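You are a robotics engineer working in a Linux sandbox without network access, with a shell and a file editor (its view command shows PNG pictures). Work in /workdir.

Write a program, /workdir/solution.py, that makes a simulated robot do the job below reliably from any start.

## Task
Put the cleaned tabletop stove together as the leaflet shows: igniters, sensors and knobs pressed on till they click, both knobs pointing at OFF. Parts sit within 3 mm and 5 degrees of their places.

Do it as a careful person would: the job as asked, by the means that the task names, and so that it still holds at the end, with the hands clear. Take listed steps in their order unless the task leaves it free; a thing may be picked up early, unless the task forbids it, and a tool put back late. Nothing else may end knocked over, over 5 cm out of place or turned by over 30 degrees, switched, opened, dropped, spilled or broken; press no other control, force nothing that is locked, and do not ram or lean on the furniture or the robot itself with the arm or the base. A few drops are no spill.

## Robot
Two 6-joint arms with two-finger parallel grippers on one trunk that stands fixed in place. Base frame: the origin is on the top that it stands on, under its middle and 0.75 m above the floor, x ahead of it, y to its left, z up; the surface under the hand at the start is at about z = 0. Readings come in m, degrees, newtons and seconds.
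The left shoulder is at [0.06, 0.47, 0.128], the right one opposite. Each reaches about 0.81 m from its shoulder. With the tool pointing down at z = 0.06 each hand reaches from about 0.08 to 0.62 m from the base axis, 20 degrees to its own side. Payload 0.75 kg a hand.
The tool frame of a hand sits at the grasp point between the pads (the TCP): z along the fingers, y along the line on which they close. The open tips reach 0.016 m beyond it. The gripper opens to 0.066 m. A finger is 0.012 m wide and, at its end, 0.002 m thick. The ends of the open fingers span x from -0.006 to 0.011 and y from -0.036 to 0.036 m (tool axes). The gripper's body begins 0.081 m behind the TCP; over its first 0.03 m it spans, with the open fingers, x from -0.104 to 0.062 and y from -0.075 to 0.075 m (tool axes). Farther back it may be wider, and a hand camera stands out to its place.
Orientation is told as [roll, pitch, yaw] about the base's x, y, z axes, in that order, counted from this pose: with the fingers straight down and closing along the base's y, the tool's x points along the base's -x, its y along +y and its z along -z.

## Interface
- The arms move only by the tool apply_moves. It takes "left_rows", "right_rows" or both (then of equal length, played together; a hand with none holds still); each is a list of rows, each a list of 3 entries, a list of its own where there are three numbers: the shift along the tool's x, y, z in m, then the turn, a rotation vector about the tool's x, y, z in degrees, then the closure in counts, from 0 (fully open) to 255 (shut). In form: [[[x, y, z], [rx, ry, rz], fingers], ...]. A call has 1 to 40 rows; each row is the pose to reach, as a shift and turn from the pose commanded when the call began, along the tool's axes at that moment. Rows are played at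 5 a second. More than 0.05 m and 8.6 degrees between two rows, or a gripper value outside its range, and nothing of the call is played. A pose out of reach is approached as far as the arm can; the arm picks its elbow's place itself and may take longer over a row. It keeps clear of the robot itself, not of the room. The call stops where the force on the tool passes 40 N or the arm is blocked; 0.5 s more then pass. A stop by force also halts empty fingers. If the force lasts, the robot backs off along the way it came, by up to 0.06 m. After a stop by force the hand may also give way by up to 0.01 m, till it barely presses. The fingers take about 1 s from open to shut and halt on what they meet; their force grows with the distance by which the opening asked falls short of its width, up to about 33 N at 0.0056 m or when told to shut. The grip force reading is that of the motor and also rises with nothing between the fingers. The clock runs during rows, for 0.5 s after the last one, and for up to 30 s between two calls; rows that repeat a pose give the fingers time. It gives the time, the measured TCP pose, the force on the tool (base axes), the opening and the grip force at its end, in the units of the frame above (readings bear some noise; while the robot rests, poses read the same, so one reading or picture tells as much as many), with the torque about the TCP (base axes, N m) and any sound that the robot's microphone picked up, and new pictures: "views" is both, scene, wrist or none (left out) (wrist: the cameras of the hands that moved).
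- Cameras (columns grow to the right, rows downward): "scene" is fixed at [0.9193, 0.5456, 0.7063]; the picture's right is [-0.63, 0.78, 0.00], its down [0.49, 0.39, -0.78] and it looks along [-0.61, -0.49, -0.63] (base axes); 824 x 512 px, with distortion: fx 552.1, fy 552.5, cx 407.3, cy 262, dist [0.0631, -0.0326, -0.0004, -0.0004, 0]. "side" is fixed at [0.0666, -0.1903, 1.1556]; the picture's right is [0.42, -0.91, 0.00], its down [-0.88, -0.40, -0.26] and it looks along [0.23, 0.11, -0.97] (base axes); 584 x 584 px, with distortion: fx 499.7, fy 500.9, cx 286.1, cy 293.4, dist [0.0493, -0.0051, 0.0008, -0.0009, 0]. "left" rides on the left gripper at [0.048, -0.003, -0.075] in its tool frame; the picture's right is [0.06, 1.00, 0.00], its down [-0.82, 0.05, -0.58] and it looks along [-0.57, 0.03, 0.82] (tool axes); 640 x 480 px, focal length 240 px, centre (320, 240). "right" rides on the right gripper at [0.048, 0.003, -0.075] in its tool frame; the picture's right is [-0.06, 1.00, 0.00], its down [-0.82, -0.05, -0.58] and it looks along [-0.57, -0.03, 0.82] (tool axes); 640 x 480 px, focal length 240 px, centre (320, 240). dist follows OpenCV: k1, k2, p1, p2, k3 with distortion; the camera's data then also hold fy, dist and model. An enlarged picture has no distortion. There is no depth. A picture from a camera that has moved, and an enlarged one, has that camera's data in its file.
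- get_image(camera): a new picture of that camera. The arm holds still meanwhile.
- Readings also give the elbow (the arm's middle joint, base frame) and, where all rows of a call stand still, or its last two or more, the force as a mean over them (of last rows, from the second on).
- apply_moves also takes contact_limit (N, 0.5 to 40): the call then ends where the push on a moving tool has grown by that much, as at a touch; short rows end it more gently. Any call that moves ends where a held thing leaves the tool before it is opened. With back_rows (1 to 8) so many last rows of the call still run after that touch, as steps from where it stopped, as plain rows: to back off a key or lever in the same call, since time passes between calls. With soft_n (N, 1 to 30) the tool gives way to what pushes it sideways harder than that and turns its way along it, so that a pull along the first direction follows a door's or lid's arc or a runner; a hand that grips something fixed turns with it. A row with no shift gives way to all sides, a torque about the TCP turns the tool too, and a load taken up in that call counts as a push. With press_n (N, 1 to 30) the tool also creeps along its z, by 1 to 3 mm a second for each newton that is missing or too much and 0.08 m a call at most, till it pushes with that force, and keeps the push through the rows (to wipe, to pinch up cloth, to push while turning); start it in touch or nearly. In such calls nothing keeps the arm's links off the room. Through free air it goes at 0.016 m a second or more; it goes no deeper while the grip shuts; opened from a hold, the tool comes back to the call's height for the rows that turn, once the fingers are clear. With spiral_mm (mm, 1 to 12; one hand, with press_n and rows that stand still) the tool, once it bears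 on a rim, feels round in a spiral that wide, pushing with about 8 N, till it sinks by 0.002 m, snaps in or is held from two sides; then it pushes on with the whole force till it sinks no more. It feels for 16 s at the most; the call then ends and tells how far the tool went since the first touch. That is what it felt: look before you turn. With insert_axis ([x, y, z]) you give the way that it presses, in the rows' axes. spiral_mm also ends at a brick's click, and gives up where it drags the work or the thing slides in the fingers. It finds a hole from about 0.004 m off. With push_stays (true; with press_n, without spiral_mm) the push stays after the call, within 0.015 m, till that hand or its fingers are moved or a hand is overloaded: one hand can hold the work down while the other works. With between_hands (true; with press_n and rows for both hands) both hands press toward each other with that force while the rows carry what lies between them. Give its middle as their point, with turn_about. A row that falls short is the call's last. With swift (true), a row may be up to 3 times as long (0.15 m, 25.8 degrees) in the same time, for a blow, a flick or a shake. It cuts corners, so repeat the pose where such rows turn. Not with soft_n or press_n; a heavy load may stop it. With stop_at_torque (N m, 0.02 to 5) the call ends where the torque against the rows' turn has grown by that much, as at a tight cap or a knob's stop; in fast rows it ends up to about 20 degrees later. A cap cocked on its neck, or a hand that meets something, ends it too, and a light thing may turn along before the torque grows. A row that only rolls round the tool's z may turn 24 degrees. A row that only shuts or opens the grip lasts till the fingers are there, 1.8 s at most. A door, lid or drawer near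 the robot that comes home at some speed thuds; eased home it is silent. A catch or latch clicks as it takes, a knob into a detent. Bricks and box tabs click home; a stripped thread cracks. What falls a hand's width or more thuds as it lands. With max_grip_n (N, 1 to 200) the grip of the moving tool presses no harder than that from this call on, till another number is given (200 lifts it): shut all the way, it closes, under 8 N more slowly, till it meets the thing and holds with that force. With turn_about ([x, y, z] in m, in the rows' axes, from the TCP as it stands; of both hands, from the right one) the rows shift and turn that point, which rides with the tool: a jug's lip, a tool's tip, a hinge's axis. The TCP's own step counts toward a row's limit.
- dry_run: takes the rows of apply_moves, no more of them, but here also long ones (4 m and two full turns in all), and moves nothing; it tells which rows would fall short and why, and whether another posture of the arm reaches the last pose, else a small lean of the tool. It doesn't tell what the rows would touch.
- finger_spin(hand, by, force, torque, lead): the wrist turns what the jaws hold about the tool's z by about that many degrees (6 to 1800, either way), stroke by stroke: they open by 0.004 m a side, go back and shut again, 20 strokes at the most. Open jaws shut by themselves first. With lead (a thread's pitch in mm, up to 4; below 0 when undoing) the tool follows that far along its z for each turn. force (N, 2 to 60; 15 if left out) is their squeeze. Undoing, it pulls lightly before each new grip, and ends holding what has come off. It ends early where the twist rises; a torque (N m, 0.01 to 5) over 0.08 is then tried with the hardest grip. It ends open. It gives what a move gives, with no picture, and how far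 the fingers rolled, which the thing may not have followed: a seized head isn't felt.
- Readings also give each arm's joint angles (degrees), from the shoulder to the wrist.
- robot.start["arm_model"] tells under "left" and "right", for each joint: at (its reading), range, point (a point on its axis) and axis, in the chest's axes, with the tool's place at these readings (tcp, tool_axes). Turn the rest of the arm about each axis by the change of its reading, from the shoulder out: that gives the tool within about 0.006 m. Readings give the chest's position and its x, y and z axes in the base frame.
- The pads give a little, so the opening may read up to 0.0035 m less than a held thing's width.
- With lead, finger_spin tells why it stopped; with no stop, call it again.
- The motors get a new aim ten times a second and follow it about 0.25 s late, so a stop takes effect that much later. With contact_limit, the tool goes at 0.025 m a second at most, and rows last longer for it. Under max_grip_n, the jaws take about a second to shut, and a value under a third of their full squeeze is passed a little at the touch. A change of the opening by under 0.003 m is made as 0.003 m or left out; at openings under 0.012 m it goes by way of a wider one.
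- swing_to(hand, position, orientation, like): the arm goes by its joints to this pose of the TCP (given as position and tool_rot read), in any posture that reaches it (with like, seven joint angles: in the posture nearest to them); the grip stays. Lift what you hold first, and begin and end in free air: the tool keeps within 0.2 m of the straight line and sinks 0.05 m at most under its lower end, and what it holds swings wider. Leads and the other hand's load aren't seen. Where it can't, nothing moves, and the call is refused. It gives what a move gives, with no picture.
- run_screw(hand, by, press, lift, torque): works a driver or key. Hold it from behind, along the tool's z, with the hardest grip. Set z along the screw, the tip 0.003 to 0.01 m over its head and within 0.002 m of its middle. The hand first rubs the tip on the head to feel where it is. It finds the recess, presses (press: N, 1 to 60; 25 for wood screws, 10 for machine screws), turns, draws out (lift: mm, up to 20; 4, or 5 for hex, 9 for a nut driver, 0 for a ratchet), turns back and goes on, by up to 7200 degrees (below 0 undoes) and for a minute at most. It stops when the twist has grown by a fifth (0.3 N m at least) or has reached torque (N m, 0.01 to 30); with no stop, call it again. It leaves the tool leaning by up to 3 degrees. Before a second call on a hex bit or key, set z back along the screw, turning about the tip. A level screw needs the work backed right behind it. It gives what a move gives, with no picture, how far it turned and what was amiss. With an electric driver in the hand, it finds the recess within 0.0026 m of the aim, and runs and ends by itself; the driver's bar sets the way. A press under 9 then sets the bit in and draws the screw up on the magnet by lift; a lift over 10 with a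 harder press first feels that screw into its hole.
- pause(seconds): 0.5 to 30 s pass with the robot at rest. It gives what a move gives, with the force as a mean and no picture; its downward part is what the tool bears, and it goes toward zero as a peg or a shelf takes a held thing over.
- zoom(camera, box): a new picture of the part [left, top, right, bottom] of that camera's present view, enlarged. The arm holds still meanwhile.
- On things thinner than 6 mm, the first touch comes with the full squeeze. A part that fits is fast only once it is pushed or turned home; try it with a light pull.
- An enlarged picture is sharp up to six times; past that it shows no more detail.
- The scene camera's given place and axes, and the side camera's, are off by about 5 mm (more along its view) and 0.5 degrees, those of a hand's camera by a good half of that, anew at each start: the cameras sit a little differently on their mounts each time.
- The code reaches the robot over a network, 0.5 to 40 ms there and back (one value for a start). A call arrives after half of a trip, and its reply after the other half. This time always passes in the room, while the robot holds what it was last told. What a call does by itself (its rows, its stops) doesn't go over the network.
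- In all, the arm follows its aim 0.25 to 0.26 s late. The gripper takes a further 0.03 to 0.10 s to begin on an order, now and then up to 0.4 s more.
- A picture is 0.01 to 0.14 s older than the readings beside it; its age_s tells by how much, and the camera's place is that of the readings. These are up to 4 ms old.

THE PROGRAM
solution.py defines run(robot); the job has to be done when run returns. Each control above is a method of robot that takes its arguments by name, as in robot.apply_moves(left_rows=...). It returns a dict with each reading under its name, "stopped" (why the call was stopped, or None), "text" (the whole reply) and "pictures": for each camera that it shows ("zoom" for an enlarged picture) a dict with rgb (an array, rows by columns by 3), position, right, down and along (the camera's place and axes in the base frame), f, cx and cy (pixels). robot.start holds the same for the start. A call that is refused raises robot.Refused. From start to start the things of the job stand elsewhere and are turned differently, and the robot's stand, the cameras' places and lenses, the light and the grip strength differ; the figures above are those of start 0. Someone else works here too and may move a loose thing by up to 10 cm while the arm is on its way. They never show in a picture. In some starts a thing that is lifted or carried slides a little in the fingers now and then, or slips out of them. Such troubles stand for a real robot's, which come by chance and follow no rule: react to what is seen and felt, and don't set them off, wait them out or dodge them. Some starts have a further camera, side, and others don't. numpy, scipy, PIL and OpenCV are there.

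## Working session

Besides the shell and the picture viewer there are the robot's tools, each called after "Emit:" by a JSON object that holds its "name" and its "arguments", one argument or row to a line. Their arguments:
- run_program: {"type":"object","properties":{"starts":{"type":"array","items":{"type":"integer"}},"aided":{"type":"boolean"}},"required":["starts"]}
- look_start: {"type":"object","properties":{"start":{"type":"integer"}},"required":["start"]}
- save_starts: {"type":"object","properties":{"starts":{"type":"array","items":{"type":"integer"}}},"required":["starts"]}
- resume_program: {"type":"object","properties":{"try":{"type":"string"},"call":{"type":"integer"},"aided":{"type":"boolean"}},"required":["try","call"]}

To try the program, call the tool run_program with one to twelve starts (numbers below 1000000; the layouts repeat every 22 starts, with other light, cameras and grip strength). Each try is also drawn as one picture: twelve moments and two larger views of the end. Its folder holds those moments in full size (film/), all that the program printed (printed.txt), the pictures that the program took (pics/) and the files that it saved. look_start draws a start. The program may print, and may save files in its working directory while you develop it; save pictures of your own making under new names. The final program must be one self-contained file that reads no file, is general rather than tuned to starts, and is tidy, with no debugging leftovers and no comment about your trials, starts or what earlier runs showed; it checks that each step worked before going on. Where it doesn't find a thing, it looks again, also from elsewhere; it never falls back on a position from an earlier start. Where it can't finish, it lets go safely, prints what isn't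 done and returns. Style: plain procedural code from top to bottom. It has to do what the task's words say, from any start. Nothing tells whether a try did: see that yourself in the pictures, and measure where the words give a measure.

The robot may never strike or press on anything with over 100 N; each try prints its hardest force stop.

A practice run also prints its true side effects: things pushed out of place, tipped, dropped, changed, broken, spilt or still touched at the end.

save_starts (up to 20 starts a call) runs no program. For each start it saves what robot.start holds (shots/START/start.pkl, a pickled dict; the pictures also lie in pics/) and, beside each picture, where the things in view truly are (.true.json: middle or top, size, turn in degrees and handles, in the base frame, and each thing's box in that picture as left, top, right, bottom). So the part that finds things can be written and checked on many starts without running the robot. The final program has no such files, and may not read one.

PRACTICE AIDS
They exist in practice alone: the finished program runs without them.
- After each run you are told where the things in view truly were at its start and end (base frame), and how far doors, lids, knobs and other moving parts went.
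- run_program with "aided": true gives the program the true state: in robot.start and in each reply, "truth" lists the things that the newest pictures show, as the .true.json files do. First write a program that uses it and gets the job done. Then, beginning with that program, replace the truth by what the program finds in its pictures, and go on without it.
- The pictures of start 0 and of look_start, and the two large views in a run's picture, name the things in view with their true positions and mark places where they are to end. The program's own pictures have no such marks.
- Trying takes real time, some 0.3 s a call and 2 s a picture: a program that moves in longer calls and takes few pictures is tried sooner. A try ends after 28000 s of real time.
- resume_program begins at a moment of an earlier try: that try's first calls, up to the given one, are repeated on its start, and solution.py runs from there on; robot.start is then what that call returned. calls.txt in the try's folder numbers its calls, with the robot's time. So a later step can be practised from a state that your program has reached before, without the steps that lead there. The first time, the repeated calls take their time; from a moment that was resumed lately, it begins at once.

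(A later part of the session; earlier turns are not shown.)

View /workdir/tmp/a.png

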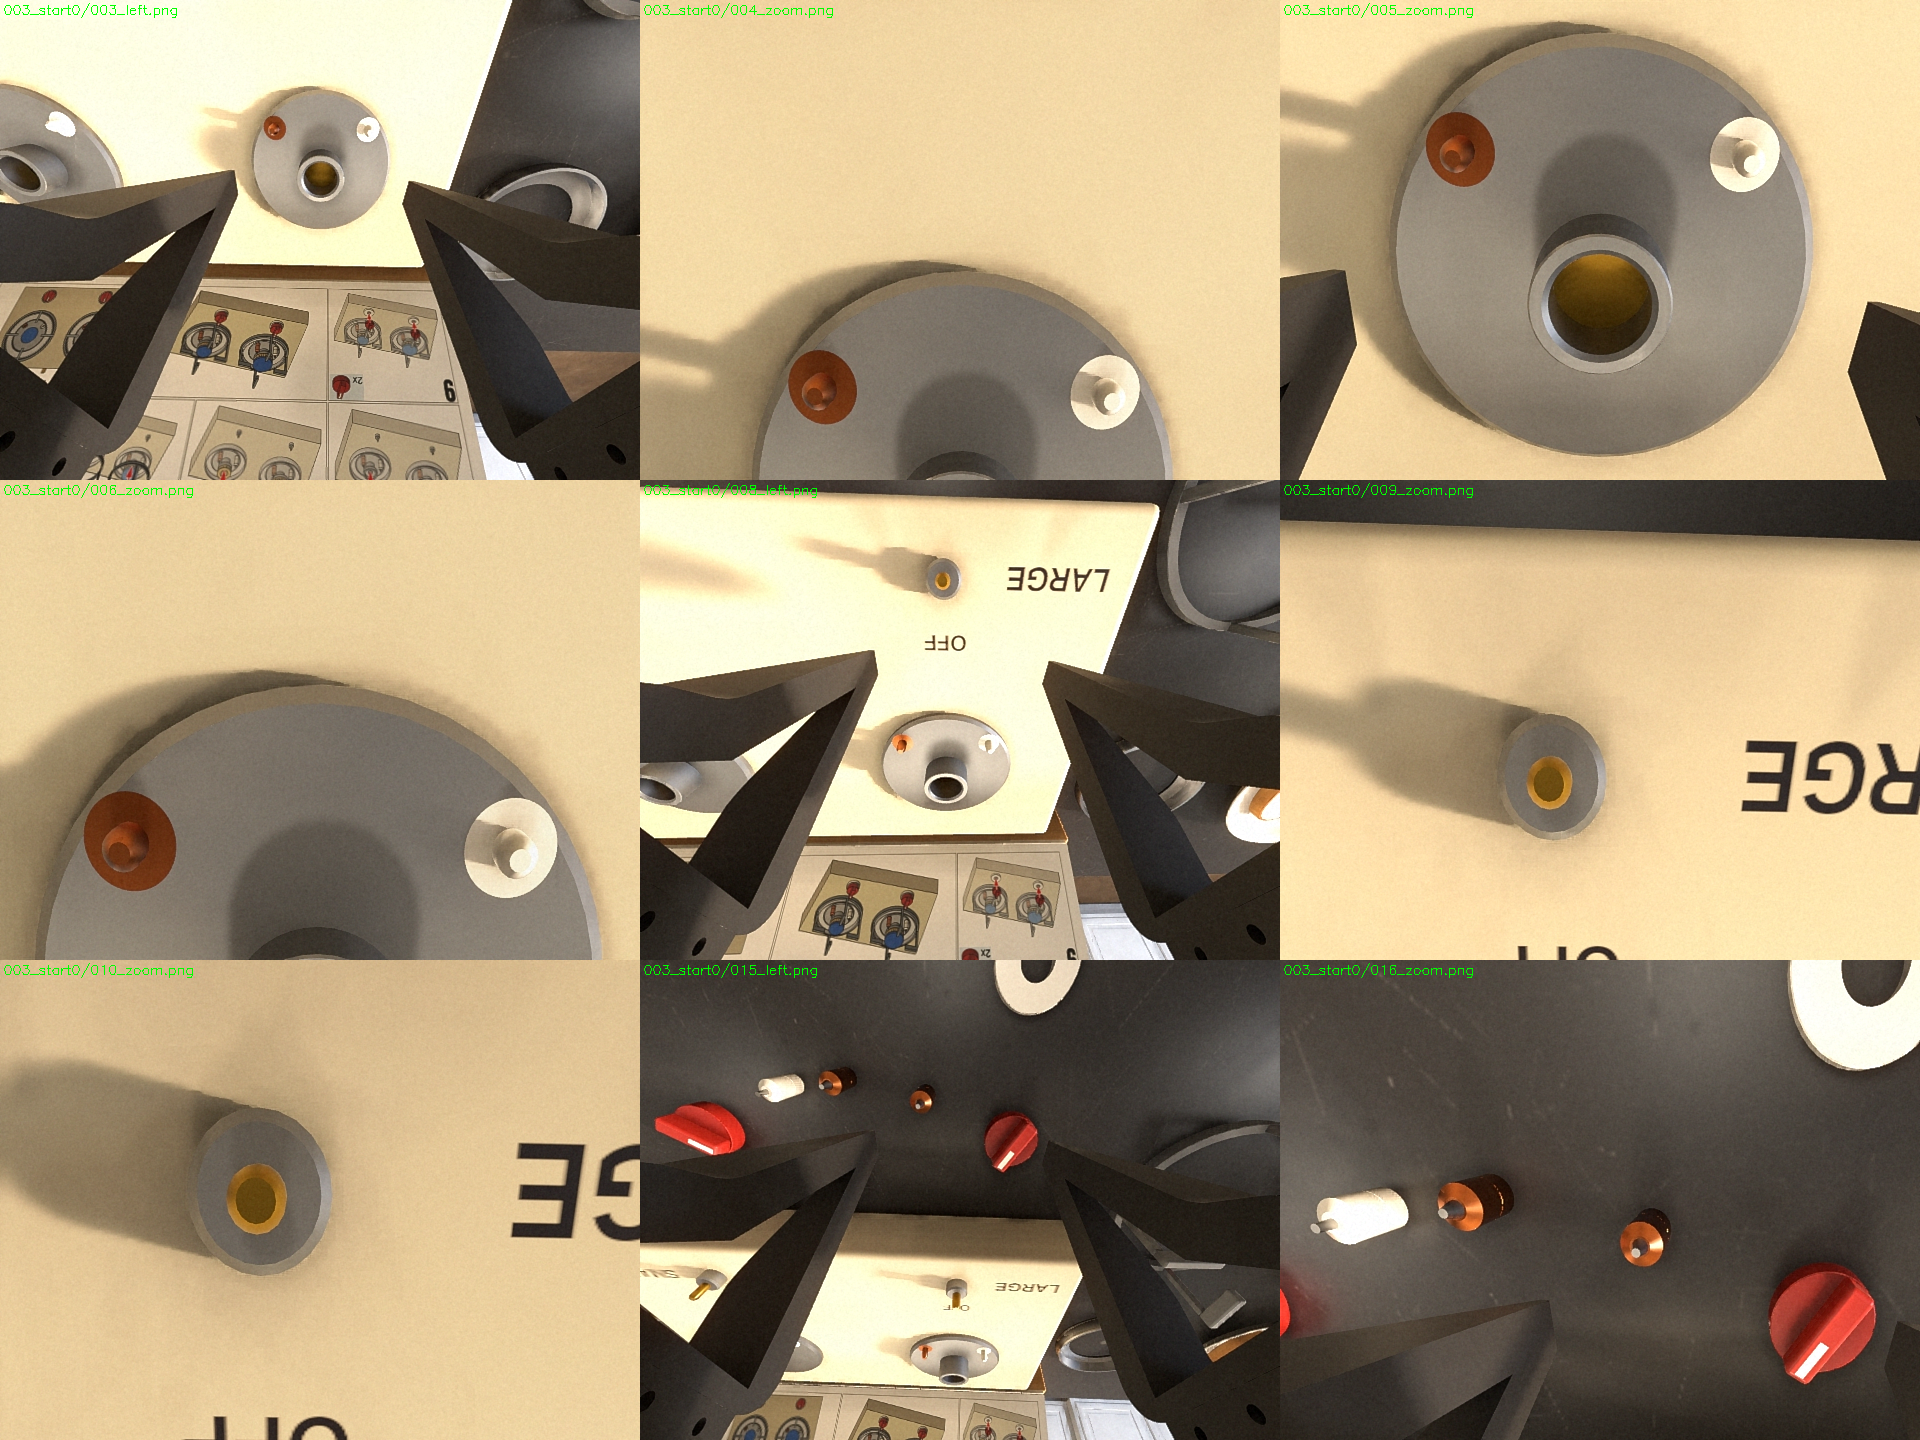

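View /workdir/tmp/b.png

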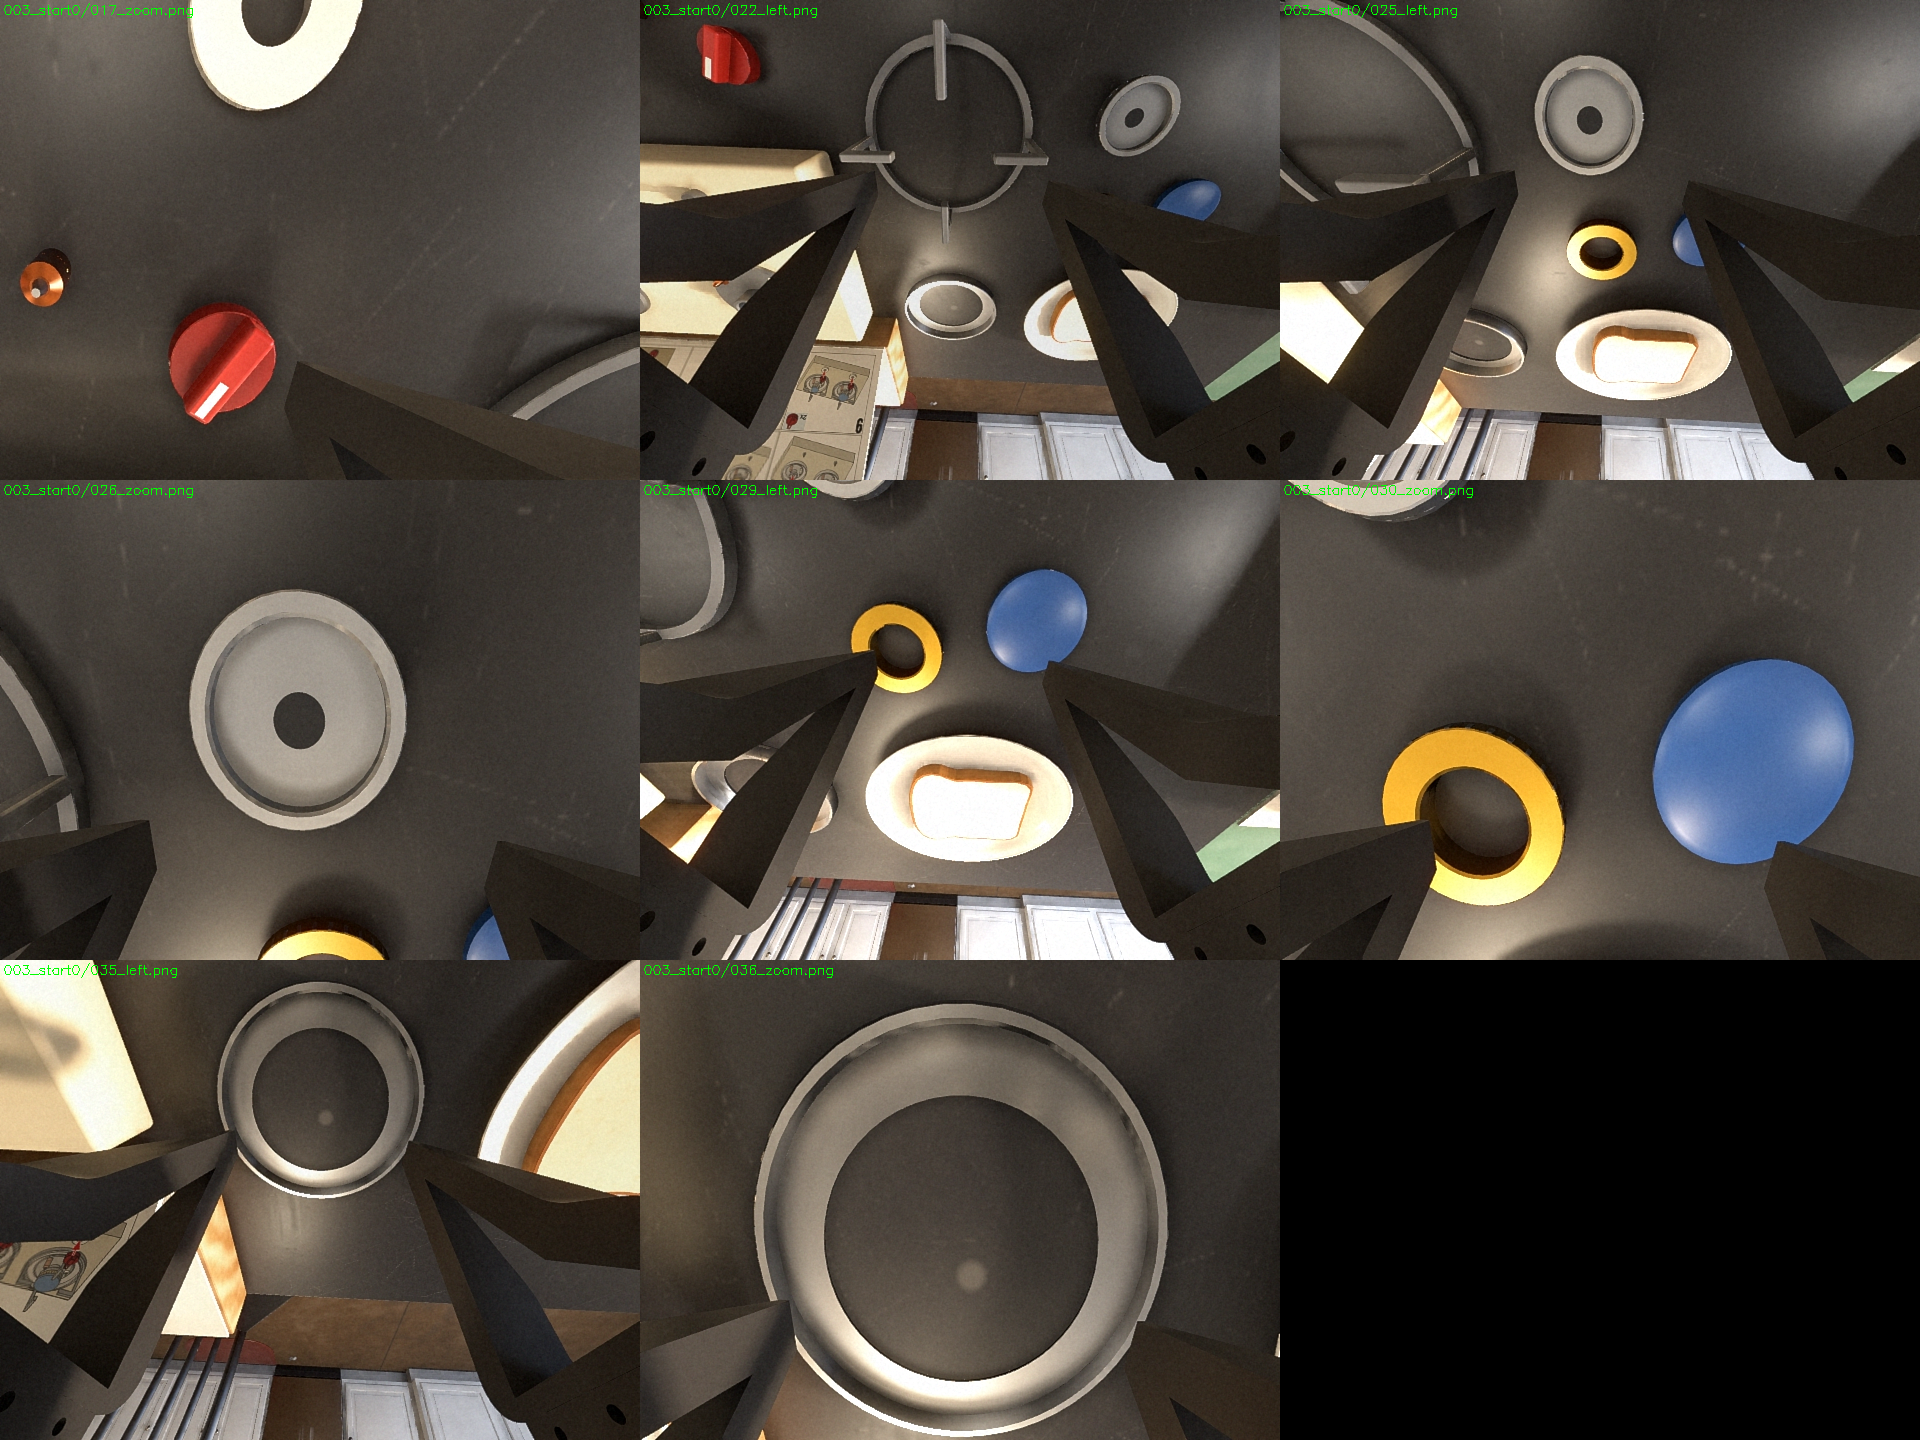

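```bash
cd /workdir; cat > lib1.py <<'E'
import numpy as np, pickle, time, os, cv2
from scipy.spatial.transform import Rotation as Rot
R0=np.diag([-1.,1,-1])
np.set_printoptions(precision=4,suppress=True,linewidth=200)
JI=[0,1,3,4,5,6]
def rv(w): return cv2.Rodrigues(np.asarray(w,float))[0]
def vr(R): return Rot.from_matrix(R).as_rotvec()
def rpy(r,p,y): return Rot.from_euler('xyz',[r,p,y],degrees=True).as_matrix()@R0
def eul(R): return Rot.from_matrix(R@R0).as_euler('xyz',degrees=True)
def T_(R,p):
    T=np.eye(4); T[:3,:3]=R; T[:3,3]=p; return T
def inv(T): return T_(T[:3,:3].T,-T[:3,:3].T@T[:3,3])
def ortho(R):
    u,_,v=np.linalg.svd(R); return u@v
def arm_model(start,h):
    m=start['arm_model'][h]; c=np.array(start['chest position'])
    ax=np.array(m['axis'])[JI]; ax/=np.linalg.norm(ax,axis=1)[:,None]
    return dict(at=np.radians(m['at'])[JI],pt=np.array(m['point'])[JI]+c,ax=ax,T=T_(ortho(np.array(m['tool_axes']).T),np.array(m['tcp'])+c),rng=np.radians(m['range'])[JI])
def fk(m,q,jac=False):
    T=np.eye(4); A=[];P=[]
    for j in range(6):
        A.append(T[:3,:3]@m['ax'][j]); P.append(T[:3,:3]@m['pt'][j]+T[:3,3])
        R=rv(m['ax'][j]*(q[j]-m['at'][j])); T=T@T_(R,m['pt'][j]-R@m['pt'][j])
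    T=T@m['T']
    if not jac: return T
    A=np.array(A);P=np.array(P)
    return T,np.vstack([np.cross(A,T[:3,3]-P).T,A.T])
def ik(m,T,q0):
    q=np.array(q0,float)
    for i in range(60):
        F,J=fk(m,q,True); e=np.r_[T[:3,3]-F[:3,3],vr(T[:3,:3]@F[:3,:3].T)]
        if np.abs(e).max()<1e-7: break
        d=np.linalg.solve(J.T@J+1e-6*np.eye(6),J.T@e); q+=d*min(1,0.3/np.abs(d).max())
    return q
S={}
def init(robot):
    S['robot']=robot; S['r']=robot.start; S['grip']={'left':0,'right':0}; S['log']=[]; S['moves']=[]
    S['m']={h:arm_model(robot.start,h) for h in('left','right')}
    S['cmd']={h:T_(rpy(0,0,0),np.array(robot.start[h+'_position'])+[0,0,0.006]) for h in('left','right')}
    S['start']={k:v for k,v in robot.start.items()}
def meas(h): return T_(rpy(*S['r'][h+'_tool_rot']),S['r'][h+'_position'])
def qmeas(h): return ik(S['m'][h],meas(h),np.radians(S['r'][h+'_joint angles'])[JI])
def qcmd(h): return ik(S['m'][h],S['cmd'][h],np.radians(S['r'][h+'_joint angles'])[JI])
def show(h,tag=''):
    r=S['r']; q=qmeas(h); qc=qcmd(h)
    S['moves'].append(dict(h=h,tag=tag,q=q,qc=qc,r={k:v for k,v in r.items() if k not in('pictures','truth')}))
    print(tag,h,'t',r['clock'],'p',r[h+'_position'],'q',np.round(np.degrees(q),2),'q-qc',np.round(np.degrees(q-qc),2),'F',r[h+'_contact_force'],'T',r[h+'_torque'],'gap',r[h+'_finger_gap'],r[h+'_gripper_force'],r['stopped'])
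def go(h,T,grip=None,step=0.03,hold=1,tag='',**kw):
    C=S['cmd'][h]
    if grip is not None: S['grip'][h]=grip
    D=inv(C)@T; d=D[:3,3]; w=np.degrees(vr(D[:3,:3]))
    n=int(max(1,np.ceil(np.linalg.norm(d)/step),np.ceil(np.linalg.norm(w)/7)))
    rows=[[list(map(float,d*min(1,k/n))),list(map(float,w*min(1,k/n))),S['grip'][h]] for k in range(1,n+1+hold)]
    kw.setdefault('views','none')
    S['r']=S['robot'].apply_moves(**{h+'_rows':rows},**kw)
    S['cmd'][h]=T
    show(h,tag)
    return S['r']
def P(x,y,z,yaw=0,tilt=0): 
    return T_(rv([0,0,np.radians(yaw)])@rv([0,-np.radians(tilt),0])@R0,[x,y,z])
def snap(h,box=None,tag=''):
    r=S['robot'].get_image(camera=h) if box is None else S['robot'].zoom(camera=h,box=box)
    pic=list(r['pictures'].values())[0]
    S['log'].append(dict(tag=tag,cam=h,pic=pic,r={k:v for k,v in S['r'].items() if k!='pictures'},truth=r.get('truth'),nmove=len(S['moves'])))
    return pic
def proj(pic,P):
    d=np.asarray(P)-pic['position']
    z=d@pic['along']
    return np.stack([pic['cx']+pic['f']*(d@pic['right'])/z,pic['cy']+pic['f']*(d@pic['down'])/z],-1)
def save(name='log.pkl'): pickle.dump(dict(log=S['log'],moves=S['moves'],start=S['start']),open(name,'wb'))
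E
cat > exp.py <<'E'
def run(robot):
    init(robot)
    h='left'
    r=robot.swing_to(hand=h,position=[0.38,0.12,0.2],orientation=[0,0,-47]); print(r['text'])
    S['r']=r; S['cmd'][h]=P(0.38,0.12,0.2,-47); show(h)
    m=S['m'][h]
    q0=qcmd(h)
    for j in range(6):
        for d in [.3,.6,.9,1.2,1.5,2,2.1,2.2,1.8,1.4,1.0,.6,.2,-.2,-.6,-1,-2,-2.1,-2.2,-1,0]:
            q=q0.copy(); q[j]+=np.radians(d)
            go(h,fk(m,q),hold=0,tag=f'j{j} {d}')
    r=robot.pause(seconds=3); S['r']=r; show(h,'pause')
    r=robot.dry_run(left_rows=[[[0,0,0],[0,0,0],0],[[-0.3,0,0],[0,0,0],0]]); print(r['text'])
    save()
E
cat lib1.py exp.py > solution.py
```

```text
(no output)
```

Emit:
{"name": "run_program", "arguments": {
  "starts": [0]
}}

```text
start 0: the program ran to its end; ended at 98 s after 129 calls; force stops 0; side effects: none; picture: runs/004_start0/film.png
truly, at the start (base frame, m): drip ring middle [0.502, 0.245, 0.008], turned -85.0 degrees; large burner base middle [0.244, 0.388, 0.014], turned -118.0 degrees; large flame ring middle [0.341, 0.398, 0.008], turned -87.0 degrees; large burner cap middle [0.323, 0.48, 0.007], turned -78.0 degrees; pan support middle [0.268, 0.241, 0.034], turned -89.0 degrees; knob bezel middle [0.122, 0.071, 0.004], turned -58.0 degrees; drip ring middle [0.527, -0.347, 0.008], turned -93.0 degrees; small burner base middle [0.277, -0.49, 0.014], turned -106.0 degrees; small flame ring middle [0.357, -0.485, 0.008], turned -74.0 degrees; small burner cap middle [0.443, -0.473, 0.007], turned -85.0 degrees; pan support middle [0.205, -0.351, 0.034], turned -95.0 degrees; knob bezel middle [0.325, -0.337, 0.004], turned -101.0 degrees; igniter middle [0.183, -0.075, 0.017], turned -176.0 degrees; flame sensor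 middle [0.186, 0.012, 0.017], turned -143.0 degrees; stove knob middle [0.213, 0.071, 0.013], turned -121.0 degrees; igniter middle [0.246, -0.048, 0.017], turned -175.0 degrees
truly, at the end (base frame, m): drip ring middle [0.502, 0.245, 0.008], turned -85.0 degrees; large burner base middle [0.244, 0.388, 0.014], turned -118.0 degrees; large flame ring middle [0.341, 0.398, 0.008], turned -87.0 degrees; large burner cap middle [0.323, 0.48, 0.007], turned -78.0 degrees; pan support middle [0.268, 0.241, 0.034], turned -89.0 degrees; knob bezel middle [0.122, 0.071, 0.004], turned -58.0 degrees; drip ring middle [0.527, -0.347, 0.008], turned -93.0 degrees; small burner base middle [0.277, -0.49, 0.014], turned -106.0 degrees; small flame ring middle [0.357, -0.485, 0.008], turned -74.0 degrees; small burner cap middle [0.443, -0.473, 0.007], turned -85.0 degrees; pan support middle [0.205, -0.351, 0.034], turned -95.0 degrees; knob bezel middle [0.325, -0.337, 0.004], turned -101.0 degrees; igniter middle [0.183, -0.075, 0.017], turned -176.0 degrees; flame sensor middle [0.186, 0.012, 0.017], turned -143.0 degrees; stove knob middle [0.213, 0.071, 0.013], turned -121.0 degrees; igniter middle [0.246, -0.048, 0.017], turned -175.0 degrees
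.5  -0.05 -0.08  0.  ] F [0.0, -0.4, 0.1] T [0.1, 0.02, -0.02] gap 0.0659 0.1 None
j5 1.0 left t 87.2 p [0.3801, 0.1201, 0.1901] q [47.6  24.52 62.9  -0.06 93.82  1.95] q-qc [ 0.01  0.87  0.53 -0.06 -0.19  0.4 ] F [0.3, -2.4, 0.9] T [0.13, 0.04, 0.03] gap 0.0659 0.1 None
j5 0.6 left t 88.0 p [0.3797, 0.1206, 0.191] q [47.59 24.55 62.7  -0.06 94.2   1.44] q-qc [ 0.    0.89  0.32 -0.06  0.19  0.3 ] F [-0.8, -0.3, 1.1] T [0.07, 0.01, 0.0] gap 0.0659 0.0 None
j5 0.2 left t 88.7 p [0.3797, 0.1206, 0.1911] q [47.6  24.55 62.68 -0.07 94.22  0.95] q-qc [ 0.01  0.89  0.3  -0.08  0.21  0.2 ] F [-3.0, 2.4, -1.1] T [-0.08, -0.1, 0.01] gap 0.0659 0.1 None
j5 -0.2 left t 89.4 p [0.3797, 0.1206, 0.1911] q [47.6  24.55 62.68 -0.08 94.22  0.65] q-qc [ 0.01  0.89  0.3  -0.08  0.21  0.31] F [-1.8, 1.0, -0.4] T [0.09, 0.06, 0.01] gap 0.0659 0.1 None
j5 -0.6 left t 90.2 p [0.3797, 0.1206, 0.1911] q [47.6  24.55 62.68 -0.09 94.22  0.35] q-qc [ 0.02  0.89  0.3  -0.09  0.21  0.41] F [0.1, 0.4, 0.1] T [0.08, 0.05, 0.01] gap 0.0659 0.1 None
j5 -1 left t 90.9 p [0.38, 0.1203, 0.1911] q [47.61 24.56 62.65 -0.1  94.13 -0.14] q-qc [ 0.02  0.91  0.27 -0.1   0.12  0.31] F [1.3, -1.8, 1.7] T [0.07, 0.07, 0.0] gap 0.0659 0.1 None
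j5 -2 left t 91.6 p [0.3796, 0.1207, 0.1911] q [47.62 24.51 62.74 -0.12 94.2  -1.03] q-qc [ 0.03  0.85  0.36 -0.13  0.19  0.42] F [-2.2, 0.7, -1.3] T [-0.01, -0.02, -0.02] gap 0.0659 0.1 None
j5 -2.1 left t 92.3 p [0.3799, 0.1203, 0.1911] q [47.63 24.55 62.68 -0.13 94.12 -1.23] q-qc [ 0.04  0.89  0.3  -0.13  0.11  0.33] F [1.0, -1.6, 1.3] T [0.12, 0.02, 0.03] gap 0.0659 0.0 None
j5 -2.2 left t 93.1 p [0.3799, 0.1203, 0.191] q [47.63 24.54 62.7  -0.13 94.1  -1.23] q-qc [ 0.04  0.89  0.32 -0.13  0.09  0.43] F [0.7, -1.7, 0.3] T [0.07, 0.06, 0.01] gap 0.0659 0.1 None
j5 -1 left t 93.9 p [0.3799, 0.1204, 0.191] q [47.61 24.53 62.73 -0.12 94.09 -0.74] q-qc [ 0.03  0.87  0.35 -0.12  0.08 -0.28] F [-2.4, 2.6, -1.4] T [-0.03, -0.07, 0.0] gap 0.0659 0.0 None
j5 0 left t 94.6 p [0.3797, 0.1206, 0.1911] q [47.61 24.55 62.68 -0.09 94.22  0.15] q-qc [ 0.02  0.89  0.3  -0.1   0.21 -0.39] F [-0.6, 0.6, -0.5] T [0.03, 0.05, 0.02] gap 0.0659 0.0 None
pause left t 98.2 p [0.3798, 0.1204, 0.1912] q [47.61 24.6  62.58 -0.09 94.27  0.36] q-qc [ 0.02  0.94  0.2  -0.09  0.26 -0.18] F [-0.5, 0.2, -0.4] T [0.05, 0.05, 0.0] gap 0.0659 0.0 None
left hand would fall short: row 2 (row 2: the arm is stretched; short by 0.232 m and 0.0 degrees; no clear posture reaches the last pose from here)
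```

```bash
cd /workdir; head -24 runs/004_start0/printed.txt | cut -c1-250; sed -n 25,135p runs/004_start0/printed.txt | sed -e 's/left t [0-9.]* //' -e 's/ q \[[^]]*\]//' -e 's/gap.*//' | awk 'NR<=64 || NR%2==0'
```

```text
clock: 1.4
left_position: [0.3784, 0.1194, 0.1971]
left_tool_rot: [0.0, 0.6, -46.8]
left_contact_force: [0.3, -0.1, 1.3]
left_torque: [0.06, 0.09, 0.01]
left_finger_gap: 0.0659
left_gripper_force: 0.0
left_joint angles: [47.8, 24.0, 0.0, 62.4, 0.0, 94.3, 0.9]
left_elbow: [0.179, 0.3391, 0.3779]
right_position: [0.3547, -0.2199, 0.2376]
right_tool_rot: [-0.6, 0.7, 0.2]
right_contact_force: [0.3, 0.7, 0.0]
right_torque: [-0.01, 0.01, -0.01]
right_finger_gap: 0.0659
right_gripper_force: 0.1
right_joint angles: [40.3, 6.0, 0.0, 80.8, 0.0, 94.2, 40.1]
right_elbow: [0.1291, -0.4121, 0.42]
chest position: [0.0002, 0.0001, 0.1281]
chest axes: [[1.0, 0.0, 0.0], [0.0, 1.0, 0.0], [0.0, 0.0, 1.0]]
 left t 1.4 p [0.3784, 0.1194, 0.1971] q [47.78 23.96 62.45  0.01 94.23  0.93] q-qc [0.19 0.3  0.08 0.01 0.22 0.39] F [0.3, -0.1, 1.3] T [0.06, 0.09, 0.01] gap 0.0659 0.0 None
j0 0.3 left t 2.2 p [0.3783, 0.1193, 0.196] q [47.79 24.11 62.42  0.01 94.31  0.75] q-qc [-0.1   0.46  0.05  0.01  0.3   0.21] F [-0.8, 1.2, 1.0] T [-0.01, -0.01, 0.01] gap 0.0659 0.1 None
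j0 0.6 left t 2.9 p [0.3772, 0.1184, 0.1958] q [47.96 24.09 62.49  0.01 94.26  0.72] q-qc [-0.22  0.44  0.11  0.01  0.25  0.18] F [-2.0, 1.3, -0.6] T [-0.05, 0.01, -0.06] gap 0.0659 0.1 None
j0 0.9 left t 3.8 p [0.3747, 0.1169, 0.1924] q [48.31 24.09 63.16  0.01 93.8   0.67] q-qc [-0.18  0.43  0.78  0.01 -0.21  0.12] F [0.9, -1.0, 1.9] T [0.1, 0.05, 0.01] gap 0.0659 0.0 None
j0 1.2 left t 4.6 p [0.3731, 0.1151, 0.1922] q [48.6  24.15 63.09  0.01 93.8   0.66] q-qc [-0.19  0.49  0.71  0.01 -0.21  0.11] F [-2.1, 1.7, -0.2] T [-0.06, -0.06, -0.01] gap 0.0659 0.2 None
j0 1.5 p [0.3718, 0.1143, 0.1923] q-qc [-0.31  0.43  0.79  0.01 -0.22  0.09] F [-2.6, 3.1, -1.9] T [-0.01, -0.04, 0.02] 
j0 2 p [0.368, 0.111, 0.1922] q-qc [-0.2   0.43  0.81  0.01 -0.24  0.1 ] F [-2.4, 2.2, -0.6] T [-0.07, -0.08, 0.0] 
j0 2.1 p [0.3677, 0.1107, 0.1922] q-qc [-0.24  0.44  0.8   0.01 -0.24  0.06] F [-1.9, 1.7, -0.2] T [-0.05, -0.07, -0.01] 
j0 2.2 p [0.3674, 0.1105, 0.1924] q-qc [-0.3   0.43  0.77  0.01 -0.21 -0.  ] F [-2.4, 1.5, -1.0] T [-0.1, -0.07, 0.02] 
j0 1.8 p [0.3672, 0.1102, 0.1924] q-qc [ 0.14  0.46  0.73  0.01 -0.19  0.04] F [-2.3, 2.4, -1.4] T [-0.13, -0.07, -0.01] 
j0 1.4 p [0.3691, 0.1116, 0.1933] q-qc [0.26 0.51 0.48 0.01 0.01 0.06] F [-3.5, 4.1, -2.0] T [-0.05, -0.06, 0.01] 
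j0 1.0 p [0.3723, 0.1141, 0.1934] q-qc [0.16 0.56 0.38 0.01 0.06 0.07] F [-4.1, 3.9, -2.0] T [-0.1, -0.07, 0.03] 
j0 0.6 p [0.3745, 0.116, 0.1934] q-qc [0.21 0.57 0.37 0.01 0.07 0.01] F [-2.2, 1.9, -1.4] T [-0.02, 0.0, 0.05] 
j0 0.2 p [0.3776, 0.1187, 0.1932] q-qc [0.12 0.58 0.39 0.01 0.03 0.02] F [-1.8, 2.4, -0.9] T [-0.04, -0.07, -0.02] 
j0 -0.2 p [0.3796, 0.1207, 0.1933] q-qc [0.17 0.63 0.29 0.01 0.18 0.07] F [-2.6, 2.2, -1.5] T [-0.12, -0.08, -0.01] 
j0 -0.6 p [0.3818, 0.1229, 0.1934] q-qc [0.2  0.6  0.31 0.01 0.18 0.1 ] F [-1.0, 1.9, -0.4] T [-0.06, -0.02, -0.01] 
j0 -1 p [0.3841, 0.1247, 0.1934] q-qc [0.24 0.66 0.22 0.01 0.22 0.05] F [-1.8, 2.0, 0.0] T [-0.07, -0.05, 0.05] 
j0 -2 p [0.39, 0.131, 0.194] q-qc [0.2  0.55 0.27 0.01 0.27 0.1 ] F [-3.5, 3.9, -1.5] T [-0.13, -0.09, 0.02] 
j0 -2.1 p [0.3904, 0.1313, 0.194] q-qc [ 0.24  0.57  0.25  0.01  0.28 -0.06] F [-1.4, 1.0, -0.7] T [0.0, -0.02, 0.03] 
j0 -2.2 p [0.3909, 0.1314, 0.1939] q-qc [0.29 0.63 0.17 0.01 0.3  0.09] F [-1.7, 1.6, -0.7] T [-0.01, -0.04, 0.04] 
j0 -1 p [0.3856, 0.1267, 0.1938] q-qc [-0.05  0.56  0.3   0.01  0.24  0.05] F [-1.4, 2.0, -1.0] T [0.01, -0.05, 0.01] 
j0 0 p [0.3797, 0.121, 0.1938] q-qc [-0.06  0.6   0.24  0.01  0.26  0.04] F [-2.5, 1.8, -1.4] T [0.0, -0.03, 0.0] 
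j1 0.3 p [0.3799, 0.1208, 0.1936] q-qc [-0.06  0.37  0.17  0.01  0.26  0.04] F [1.4, -1.8, 1.8] T [0.11, 0.07, -0.02] 
j1 0.6 p [0.38, 0.1204, 0.1919] q-qc [-0.04  0.21  0.26  0.01  0.12  0.06] F [-0.5, 0.3, 1.5] T [0.05, 0.05, 0.0] 
j1 0.9 p [0.3807, 0.1198, 0.1894] q-qc [-0.05  0.11  0.44  0.01 -0.24  0.05] F [0.1, -0.5, 1.1] T [0.09, 0.07, -0.01] 
j1 1.2 p [0.3808, 0.1196, 0.1847] q-qc [-0.05  0.4   0.4   0.02 -0.1   0.05] F [-1.8, 3.1, 0.0] T [-0.08, -0.11, 0.0] 
j1 1.5 p [0.3808, 0.1195, 0.184] q-qc [ 0.    0.19  0.38 -0.08 -0.07  0.1 ] F [-0.4, 1.3, -0.4] T [0.03, 0.0, -0.04] 
j1 2 p [0.381, 0.1193, 0.1793] q-qc [-0.    0.31  0.3  -0.07  0.09  0.09] F [-1.4, 1.5, 0.3] T [-0.02, -0.04, -0.01] 
j1 2.1 p [0.3811, 0.1191, 0.1776] q-qc [ 0.    0.42  0.3  -0.06  0.09  0.1 ] F [-2.1, 2.6, -1.1] T [-0.04, 0.0, -0.01] 
j1 2.2 p [0.3811, 0.1191, 0.1775] q-qc [ 0.    0.32  0.32 -0.06  0.07  0.1 ] F [0.7, -0.2, 1.2] T [0.05, 0.05, -0.04] 
j1 1.8 p [0.3808, 0.1194, 0.1774] q-qc [ 0.    0.7   0.37 -0.06  0.13  0.1 ] F [-1.4, 2.0, -1.9] T [-0.1, -0.1, 0.0] 
j1 1.4 p [0.3808, 0.1194, 0.1774] q-qc [ 0.    1.1   0.37 -0.06  0.13  0.1 ] F [-0.7, 0.4, -0.9] T [-0.08, -0.07, 0.02] 
j1 1.0 p [0.3808, 0.1194, 0.1775] q-qc [ 0.    1.5   0.35 -0.06  0.15  0.1 ] F [1.4, -0.4, 0.4] T [0.05, 0.03, -0.01] 
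j1 0.6 p [0.3809, 0.1193, 0.1776] q-qc [ 0.    1.85  0.41 -0.06  0.04  0.1 ] F [1.9, -2.8, 1.2] T [0.07, 0.06, 0.02] 
j1 0.2 p [0.3808, 0.1193, 0.178] q-qc [-0.03  2.24  0.35  0.03  0.11  0.07] F [0.9, -2.3, -0.8] T [-0.08, -0.09, -0.03] 
j1 -0.2 p [0.3801, 0.12, 0.1826] q-qc [-0.02  2.01  0.47  0.03  0.12  0.08] F [0.6, -0.4, -1.2] T [-0.05, -0.09, 0.0] 
j1 -0.6 p [0.3801, 0.1203, 0.1852] q-qc [-0.04  2.13  0.42  0.02  0.15  0.06] F [1.3, -0.2, -1.1] T [0.01, -0.05, 0.0] 
j1 -1 p [0.3798, 0.1204, 0.1889] q-qc [-0.02  2.17  0.28  0.02  0.25  0.08] F [1.7, -1.0, -0.9] T [0.01, -0.08, 0.03] 
j1 -2 p [0.3794, 0.1217, 0.1978] q-qc [-0.05  2.07  0.31 -0.09  0.22  0.05] F [1.9, -2.0, -1.4] T [-0.01, 0.01, 0.0] 
j1 -2.1 p [0.3794, 0.1217, 0.1981] q-qc [-0.05  2.09  0.38 -0.09  0.13  0.05] F [2.1, -1.2, -1.5] T [-0.03, -0.06, -0.03] 
j1 -2.2 p [0.3792, 0.1219, 0.1991] q-qc [-0.04  2.14  0.27 -0.09  0.29  0.05] F [0.1, -0.9, -1.2] T [-0.08, -0.09, -0.02] 
j1 -1 p [0.3796, 0.1214, 0.199] q-qc [-0.04  0.92  0.31 -0.1   0.06  0.06] F [2.1, -0.4, 1.2] T [0.07, 0.05, 0.01] 
j1 0 p [0.3804, 0.1206, 0.1961] q-qc [-0.04  0.32  0.25 -0.09 -0.06  0.05] F [0.7, -0.3, 0.4] T [0.09, 0.05, -0.02] 
j2 0.3 p [0.3802, 0.1206, 0.1933] q-qc [-0.03  0.66 -0.07 -0.09  0.1   0.06] F [-1.5, 1.5, -0.6] T [-0.06, -0.08, 0.02] 
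j2 0.6 p [0.379, 0.122, 0.1904] q-qc [-0.04  0.61  0.29 -0.08  0.01  0.06] F [1.8, -1.1, 1.2] T [0.1, 0.1, 0.01] 
j2 0.9 p [0.3788, 0.1221, 0.189] q-qc [-0.03  0.63  0.23 -0.08 -0.15  0.06] F [-1.5, 0.6, -0.8] T [-0.04, -0.04, 0.01] 
j2 1.2 p [0.3774, 0.1231, 0.1864] q-qc [ 0.05  0.62  0.44 -0.17 -0.16  0.14] F [2.0, -2.3, 0.6] T [0.06, 0.08, -0.02] 
j2 1.5 p [0.377, 0.1235, 0.1863] q-qc [ 0.06  0.57  0.25 -0.17 -0.11  0.14] F [-1.3, 0.1, 0.5] T [-0.06, -0.01, 0.01] 
j2 2 p [0.3755, 0.1254, 0.1821] q-qc [ 0.03  0.55  0.6  -0.16 -0.25  0.12] F [1.5, -0.8, 1.7] T [0.07, 0.07, 0.02] 
j2 2.1 p [0.3751, 0.1254, 0.1808] q-qc [ 0.07  0.65  0.6  -0.16 -0.24  0.15] F [1.4, -1.2, 0.5] T [0.1, 0.1, 0.02] 
j2 2.2 p [0.3751, 0.1254, 0.1806] q-qc [ 0.07  0.65  0.54 -0.16 -0.28  0.15] F [-1.7, 1.6, -0.9] T [-0.06, -0.07, -0.02] 
j2 1.8 p [0.375, 0.1258, 0.1816] q-qc [ 0.04  0.64  0.75 -0.16  0.    0.13] F [-0.2, 0.0, 0.2] T [0.1, 0.06, 0.02] 
j2 1.4 p [0.3761, 0.1243, 0.185] q-qc [ 0.07  0.69  0.42 -0.16  0.2   0.15] F [-1.6, 2.2, -0.8] T [-0.01, -0.01, -0.03] 
j2 1.0 p [0.3771, 0.1234, 0.1871] q-qc [ 0.01  0.69  0.41 -0.07  0.21  0.11] F [-3.1, 3.7, -1.2] T [-0.03, -0.08, -0.02] 
j2 0.6 p [0.3772, 0.1232, 0.1873] q-qc [ 0.02  0.66  0.81 -0.07  0.13  0.11] F [-2.7, 2.4, -2.3] T [0.02, -0.02, -0.02] 
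j2 0.2 p [0.3784, 0.1221, 0.1886] q-qc [ 0.    0.72  0.85 -0.08  0.03  0.1 ] F [-1.5, 1.1, -0.7] T [0.13, 0.07, 0.0] 
j2 -0.2 p [0.379, 0.1214, 0.1891] q-qc [ 0.01  0.7   1.19 -0.08 -0.19  0.1 ] F [-0.8, 1.3, -0.9] T [0.1, 0.07, 0.0] 
j2 -0.6 p [0.3793, 0.1209, 0.1901] q-qc [ 0.02  0.68  1.43 -0.08 -0.2   0.12] F [-2.2, 2.0, -1.5] T [0.03, -0.03, 0.02] 
j2 -1 p [0.3805, 0.1194, 0.1936] q-qc [ 0.04  0.68  1.15 -0.09 -0.13  0.14] F [-1.3, 1.6, -1.0] T [0.04, -0.02, -0.05] 
j2 -2 p [0.3832, 0.1163, 0.2004] q-qc [ 0.06  0.68  0.84 -0.11 -0.12  0.15] F [-1.7, 2.2, -1.1] T [0.0, -0.03, 0.0] 
j2 -2.1 p [0.3832, 0.1162, 0.2005] q-qc [ 0.07  0.7   0.89 -0.11 -0.09  0.16] F [-2.7, 2.6, -1.5] T [-0.01, -0.03, 0.01] 
j2 -2.2 p [0.3836, 0.1158, 0.2019] q-qc [ 0.07  0.79  0.59 -0.11  0.13  0.16] F [-2.0, 3.3, -0.7] T [-0.05, -0.07, 0.03] 
j2 -1 p [0.3818, 0.1179, 0.196] q-qc [ 0.05  0.69  0.67 -0.1  -0.26  0.15] F [1.2, -3.3, 1.5] T [0.01, -0.01, 0.0] 
j2 0 p [0.3801, 0.12, 0.1921] q-qc [ 0.03  0.74  0.34 -0.09 -0.08  0.12] F [-0.6, 0.5, -0.1] T [-0.06, -0.11, 0.03] 
j3 0.3 p [0.3792, 0.1191, 0.1922] q-qc [ 0.05  0.75  0.31 -0.09 -0.06  0.17] F [-1.4, 0.8, 0.3] T [-0.03, -0.05, 0.03] 
j3 0.6 p [0.3792, 0.1192, 0.1921] q-qc [ 0.05  0.73  0.35 -0.39 -0.09  0.16] F [1.3, -1.5, 1.8] T [0.03, 0.05, -0.01] 
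j3 0.9 p [0.378, 0.1184, 0.1919] q-qc [ 0.05  0.67  0.49 -0.29 -0.17  0.09] F [2.5, -0.1, 1.9] T [0.04, -0.03, -0.01] 
j3 1.2 p [0.377, 0.1177, 0.1918] q-qc [ 0.03  0.71  0.45 -0.19 -0.07  0.1 ] F [0.6, -0.8, -0.1] T [-0.01, -0.06, 0.03] 
j3 1.5 p [0.3769, 0.1177, 0.1918] q-qc [ 0.04  0.7   0.47 -0.49 -0.08  0.11] F [-1.5, 1.7, -1.0] T [-0.03, -0.14, -0.02] 
j3 2.1 p [0.3749, 0.1161, 0.1918] q-qc [ 0.05  0.73  0.43 -0.38  0.02  0.17] F [-1.6, 1.6, -1.1] T [-0.1, -0.14, -0.02] 
j3 1.8 p [0.3749, 0.1161, 0.1919] q-qc [ 0.05  0.74  0.41 -0.08  0.04  0.17] F [-1.9, 3.0, -0.4] T [-0.06, -0.1, 0.04] 
j3 1.0 p [0.3766, 0.1173, 0.1918] q-qc [0.05 0.8  0.31 0.12 0.08 0.13] F [-0.1, 0.4, 0.6] T [-0.02, 0.06, 0.01] 
j3 0.2 p [0.378, 0.1195, 0.1918] q-qc [0.04 0.73 0.42 0.22 0.14 0.17] F [-2.9, 3.1, -1.6] T [-0.14, -0.05, 0.03] 
j3 -0.6 p [0.3801, 0.1214, 0.1923] q-qc [0.04 0.75 0.3  0.22 0.26 0.11] F [-0.6, -0.1, 0.3] T [0.07, 0.11, 0.0] 
j3 -2 p [0.384, 0.1244, 0.194] q-qc [0.04 0.72 0.04 0.21 0.37 0.1 ] F [-3.3, 3.9, -2.2] T [-0.08, -0.06, -0.02] 
j3 -2.2 p [0.3852, 0.1252, 0.1942] q-qc [ 0.03  0.77 -0.09  0.01  0.44  0.06] F [0.4, 0.4, 1.2] T [0.06, 0.1, 0.01] 
j3 0 p [0.3809, 0.1205, 0.1939] q-qc [ 0.04  0.89 -0.24 -0.39  0.45  0.11] F [1.1, -1.1, 1.9] T [0.08, 0.09, -0.03] 
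j4 0.6 p [0.3793, 0.1213, 0.1908] q-qc [ 0.03  0.87  0.4  -0.18 -0.26  0.12] F [-0.1, -1.5, 0.0] T [-0.02, 0.0, 0.01] 
j4 1.2 p [0.3776, 0.1229, 0.1908] q-qc [ 0.05  0.81  0.5  -0.17 -0.31  0.14] F [0.6, -0.2, -0.6] T [-0.05, -0.02, 0.05] 
j4 2 p [0.3757, 0.1254, 0.19] q-qc [ 0.01  0.8   0.7  -0.16 -0.4   0.1 ] F [-0.8, -0.1, -0.4] T [-0.08, -0.09, -0.03] 
j4 2.2 p [0.3748, 0.1259, 0.1902] q-qc [ 0.05  0.82  0.64 -0.16 -0.26  0.13] F [-1.3, 1.1, -1.9] T [-0.12, -0.06, -0.01] 
j4 1.4 p [0.3758, 0.125, 0.1909] q-qc [ 0.04  0.81  0.5  -0.16  0.29  0.12] F [-0.6, 0.8, 0.2] T [0.1, 0.06, -0.01] 
j4 0.6 p [0.3781, 0.1223, 0.1918] q-qc [ 0.01  0.84  0.26 -0.08  0.3   0.11] F [-0.4, 0.1, 0.3] T [0.11, 0.05, -0.03] 
j4 -0.2 p [0.3802, 0.1199, 0.1923] q-qc [ 0.03  0.77  0.25 -0.09  0.18  0.12] F [0.2, -0.1, 0.7] T [0.13, 0.05, 0.0] 
j4 -1 p [0.3813, 0.1189, 0.1921] q-qc [ 0.01  0.88  0.12 -0.09  0.7   0.11] F [-3.0, 3.4, -0.8] T [0.07, 0.05, 0.0] 
j4 -2.1 p [0.3854, 0.1144, 0.1909] q-qc [ 0.02  0.9   0.31 -0.11 -0.11  0.12] F [1.3, -1.2, 2.2] T [0.08, 0.04, -0.02] 
j4 -1 p [0.3833, 0.1167, 0.191] q-qc [ 0.02  0.91  0.28 -0.1  -0.28  0.11] F [0.1, 0.2, 0.3] T [-0.09, -0.09, 0.01] 
j5 0.3 p [0.3813, 0.1188, 0.191] q-qc [ 0.02  0.88  0.32 -0.09 -0.5  -0.19] F [1.3, -1.1, 0.5] T [-0.05, -0.09, 0.0] 
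j5 0.9 p [0.3803, 0.1202, 0.1908] q-qc [-0.01  0.89  0.36 -0.07 -0.04 -0.02] F [-2.1, 1.7, -0.7] T [-0.06, -0.09, -0.03] 
j5 1.5 p [0.3799, 0.1206, 0.1909] q-qc [-0.02  0.84  0.42 -0.06  0.05 -0.32] F [-1.5, 0.9, 0.0] T [0.06, 0.05, 0.02] 
j5 2.1 p [0.3801, 0.1204, 0.1909] q-qc [ 0.02  0.91  0.31 -0.14  0.09 -0.29] F [0.7, -1.1, 1.0] T [0.1, 0.03, 0.01] 
j5 1.8 p [0.38, 0.1203, 0.1901] q-qc [ 0.04  0.9   0.47 -0.14 -0.06  0.03] F [3.3, -2.7, 1.4] T [0.08, 0.07, -0.05] 
```

```bash
cd /workdir; cat > exp.py <<'E'
def run(robot):
    init(robot)
    for b in ([300,210,460,330],[260,200,480,380]): snap('scene',b,'fix')
    for h in ('left','right'):
        r=robot.swing_to(hand=h,position=[0.3,0.45 if h=='left' else -0.45,0.22],orientation=[0,0,0]); S['r']=r
        S['cmd'][h]=P(0.3,0.45 if h=='left' else -0.45,0.22); show(h)
    snap('scene',None,'fix'); snap('side',None,'fix')
    for b in ([270,200,460,370],[320,260,440,340]): snap('scene',b,'fix')
    for b in ([190,185,370,365],[200,200,300,300],[280,230,380,330]): snap('side',b,'fix')
    poses={'left':[(.35,.1,.22,-45,0),(.40,.04,.17,-45,0),(.43,.04,.13,-50,0),(.43,.04,.13,0,0),(.43,.04,.13,-90,0),(.43,.04,.16,-50,20),(.43,-.03,.14,-50,20),(.43,-.05,.14,-52,30),(.35,.04,.14,-55,0),(.35,.04,.18,-55,0),(.35,.04,.14,0,0),(.33,-.02,.14,-60,15),(.3,.04,.12,0,20),(.25,.04,.11,0,35),(.25,.04,.16,0,0),(.25,-.02,.16,-60,0),(.42,.15,.14,-90,20),(.42,.15,.2,-90,20),(.36,.1,.28,-30,0),(.3,.45,.22,0,0)],
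     'right':[(.35,-.2,.22,45,0),(.40,-.14,.17,45,0),(.44,-.14,.13,42,0),(.44,-.14,.13,0,0),(.44,-.14,.13,90,0),(.44,-.14,.16,42,20),(.44,-.05,.14,48,10),(.44,.0,.14,52,25),(.36,-.14,.14,48,0),(.36,-.14,.18,48,0),(.36,-.14,.14,0,0),(.36,-.02,.14,55,10),(.3,-.14,.12,0,20),(.25,-.14,.11,0,35),(.25,-.14,.16,0,0),(.25,-.02,.16,60,0),(.44,-.25,.14,90,20),(.44,-.25,.2,90,20),(.36,-.2,.28,30,0),(.3,-.45,.22,0,0)]}
    for h in poses:
        for p in poses[h]:
            go(h,P(*p))
            snap(h,None,'full'); snap(h,[160,0,480,240],'zoom')
    save()
E
cat lib1.py exp.py > solution.py
```

```text
(no output)
```

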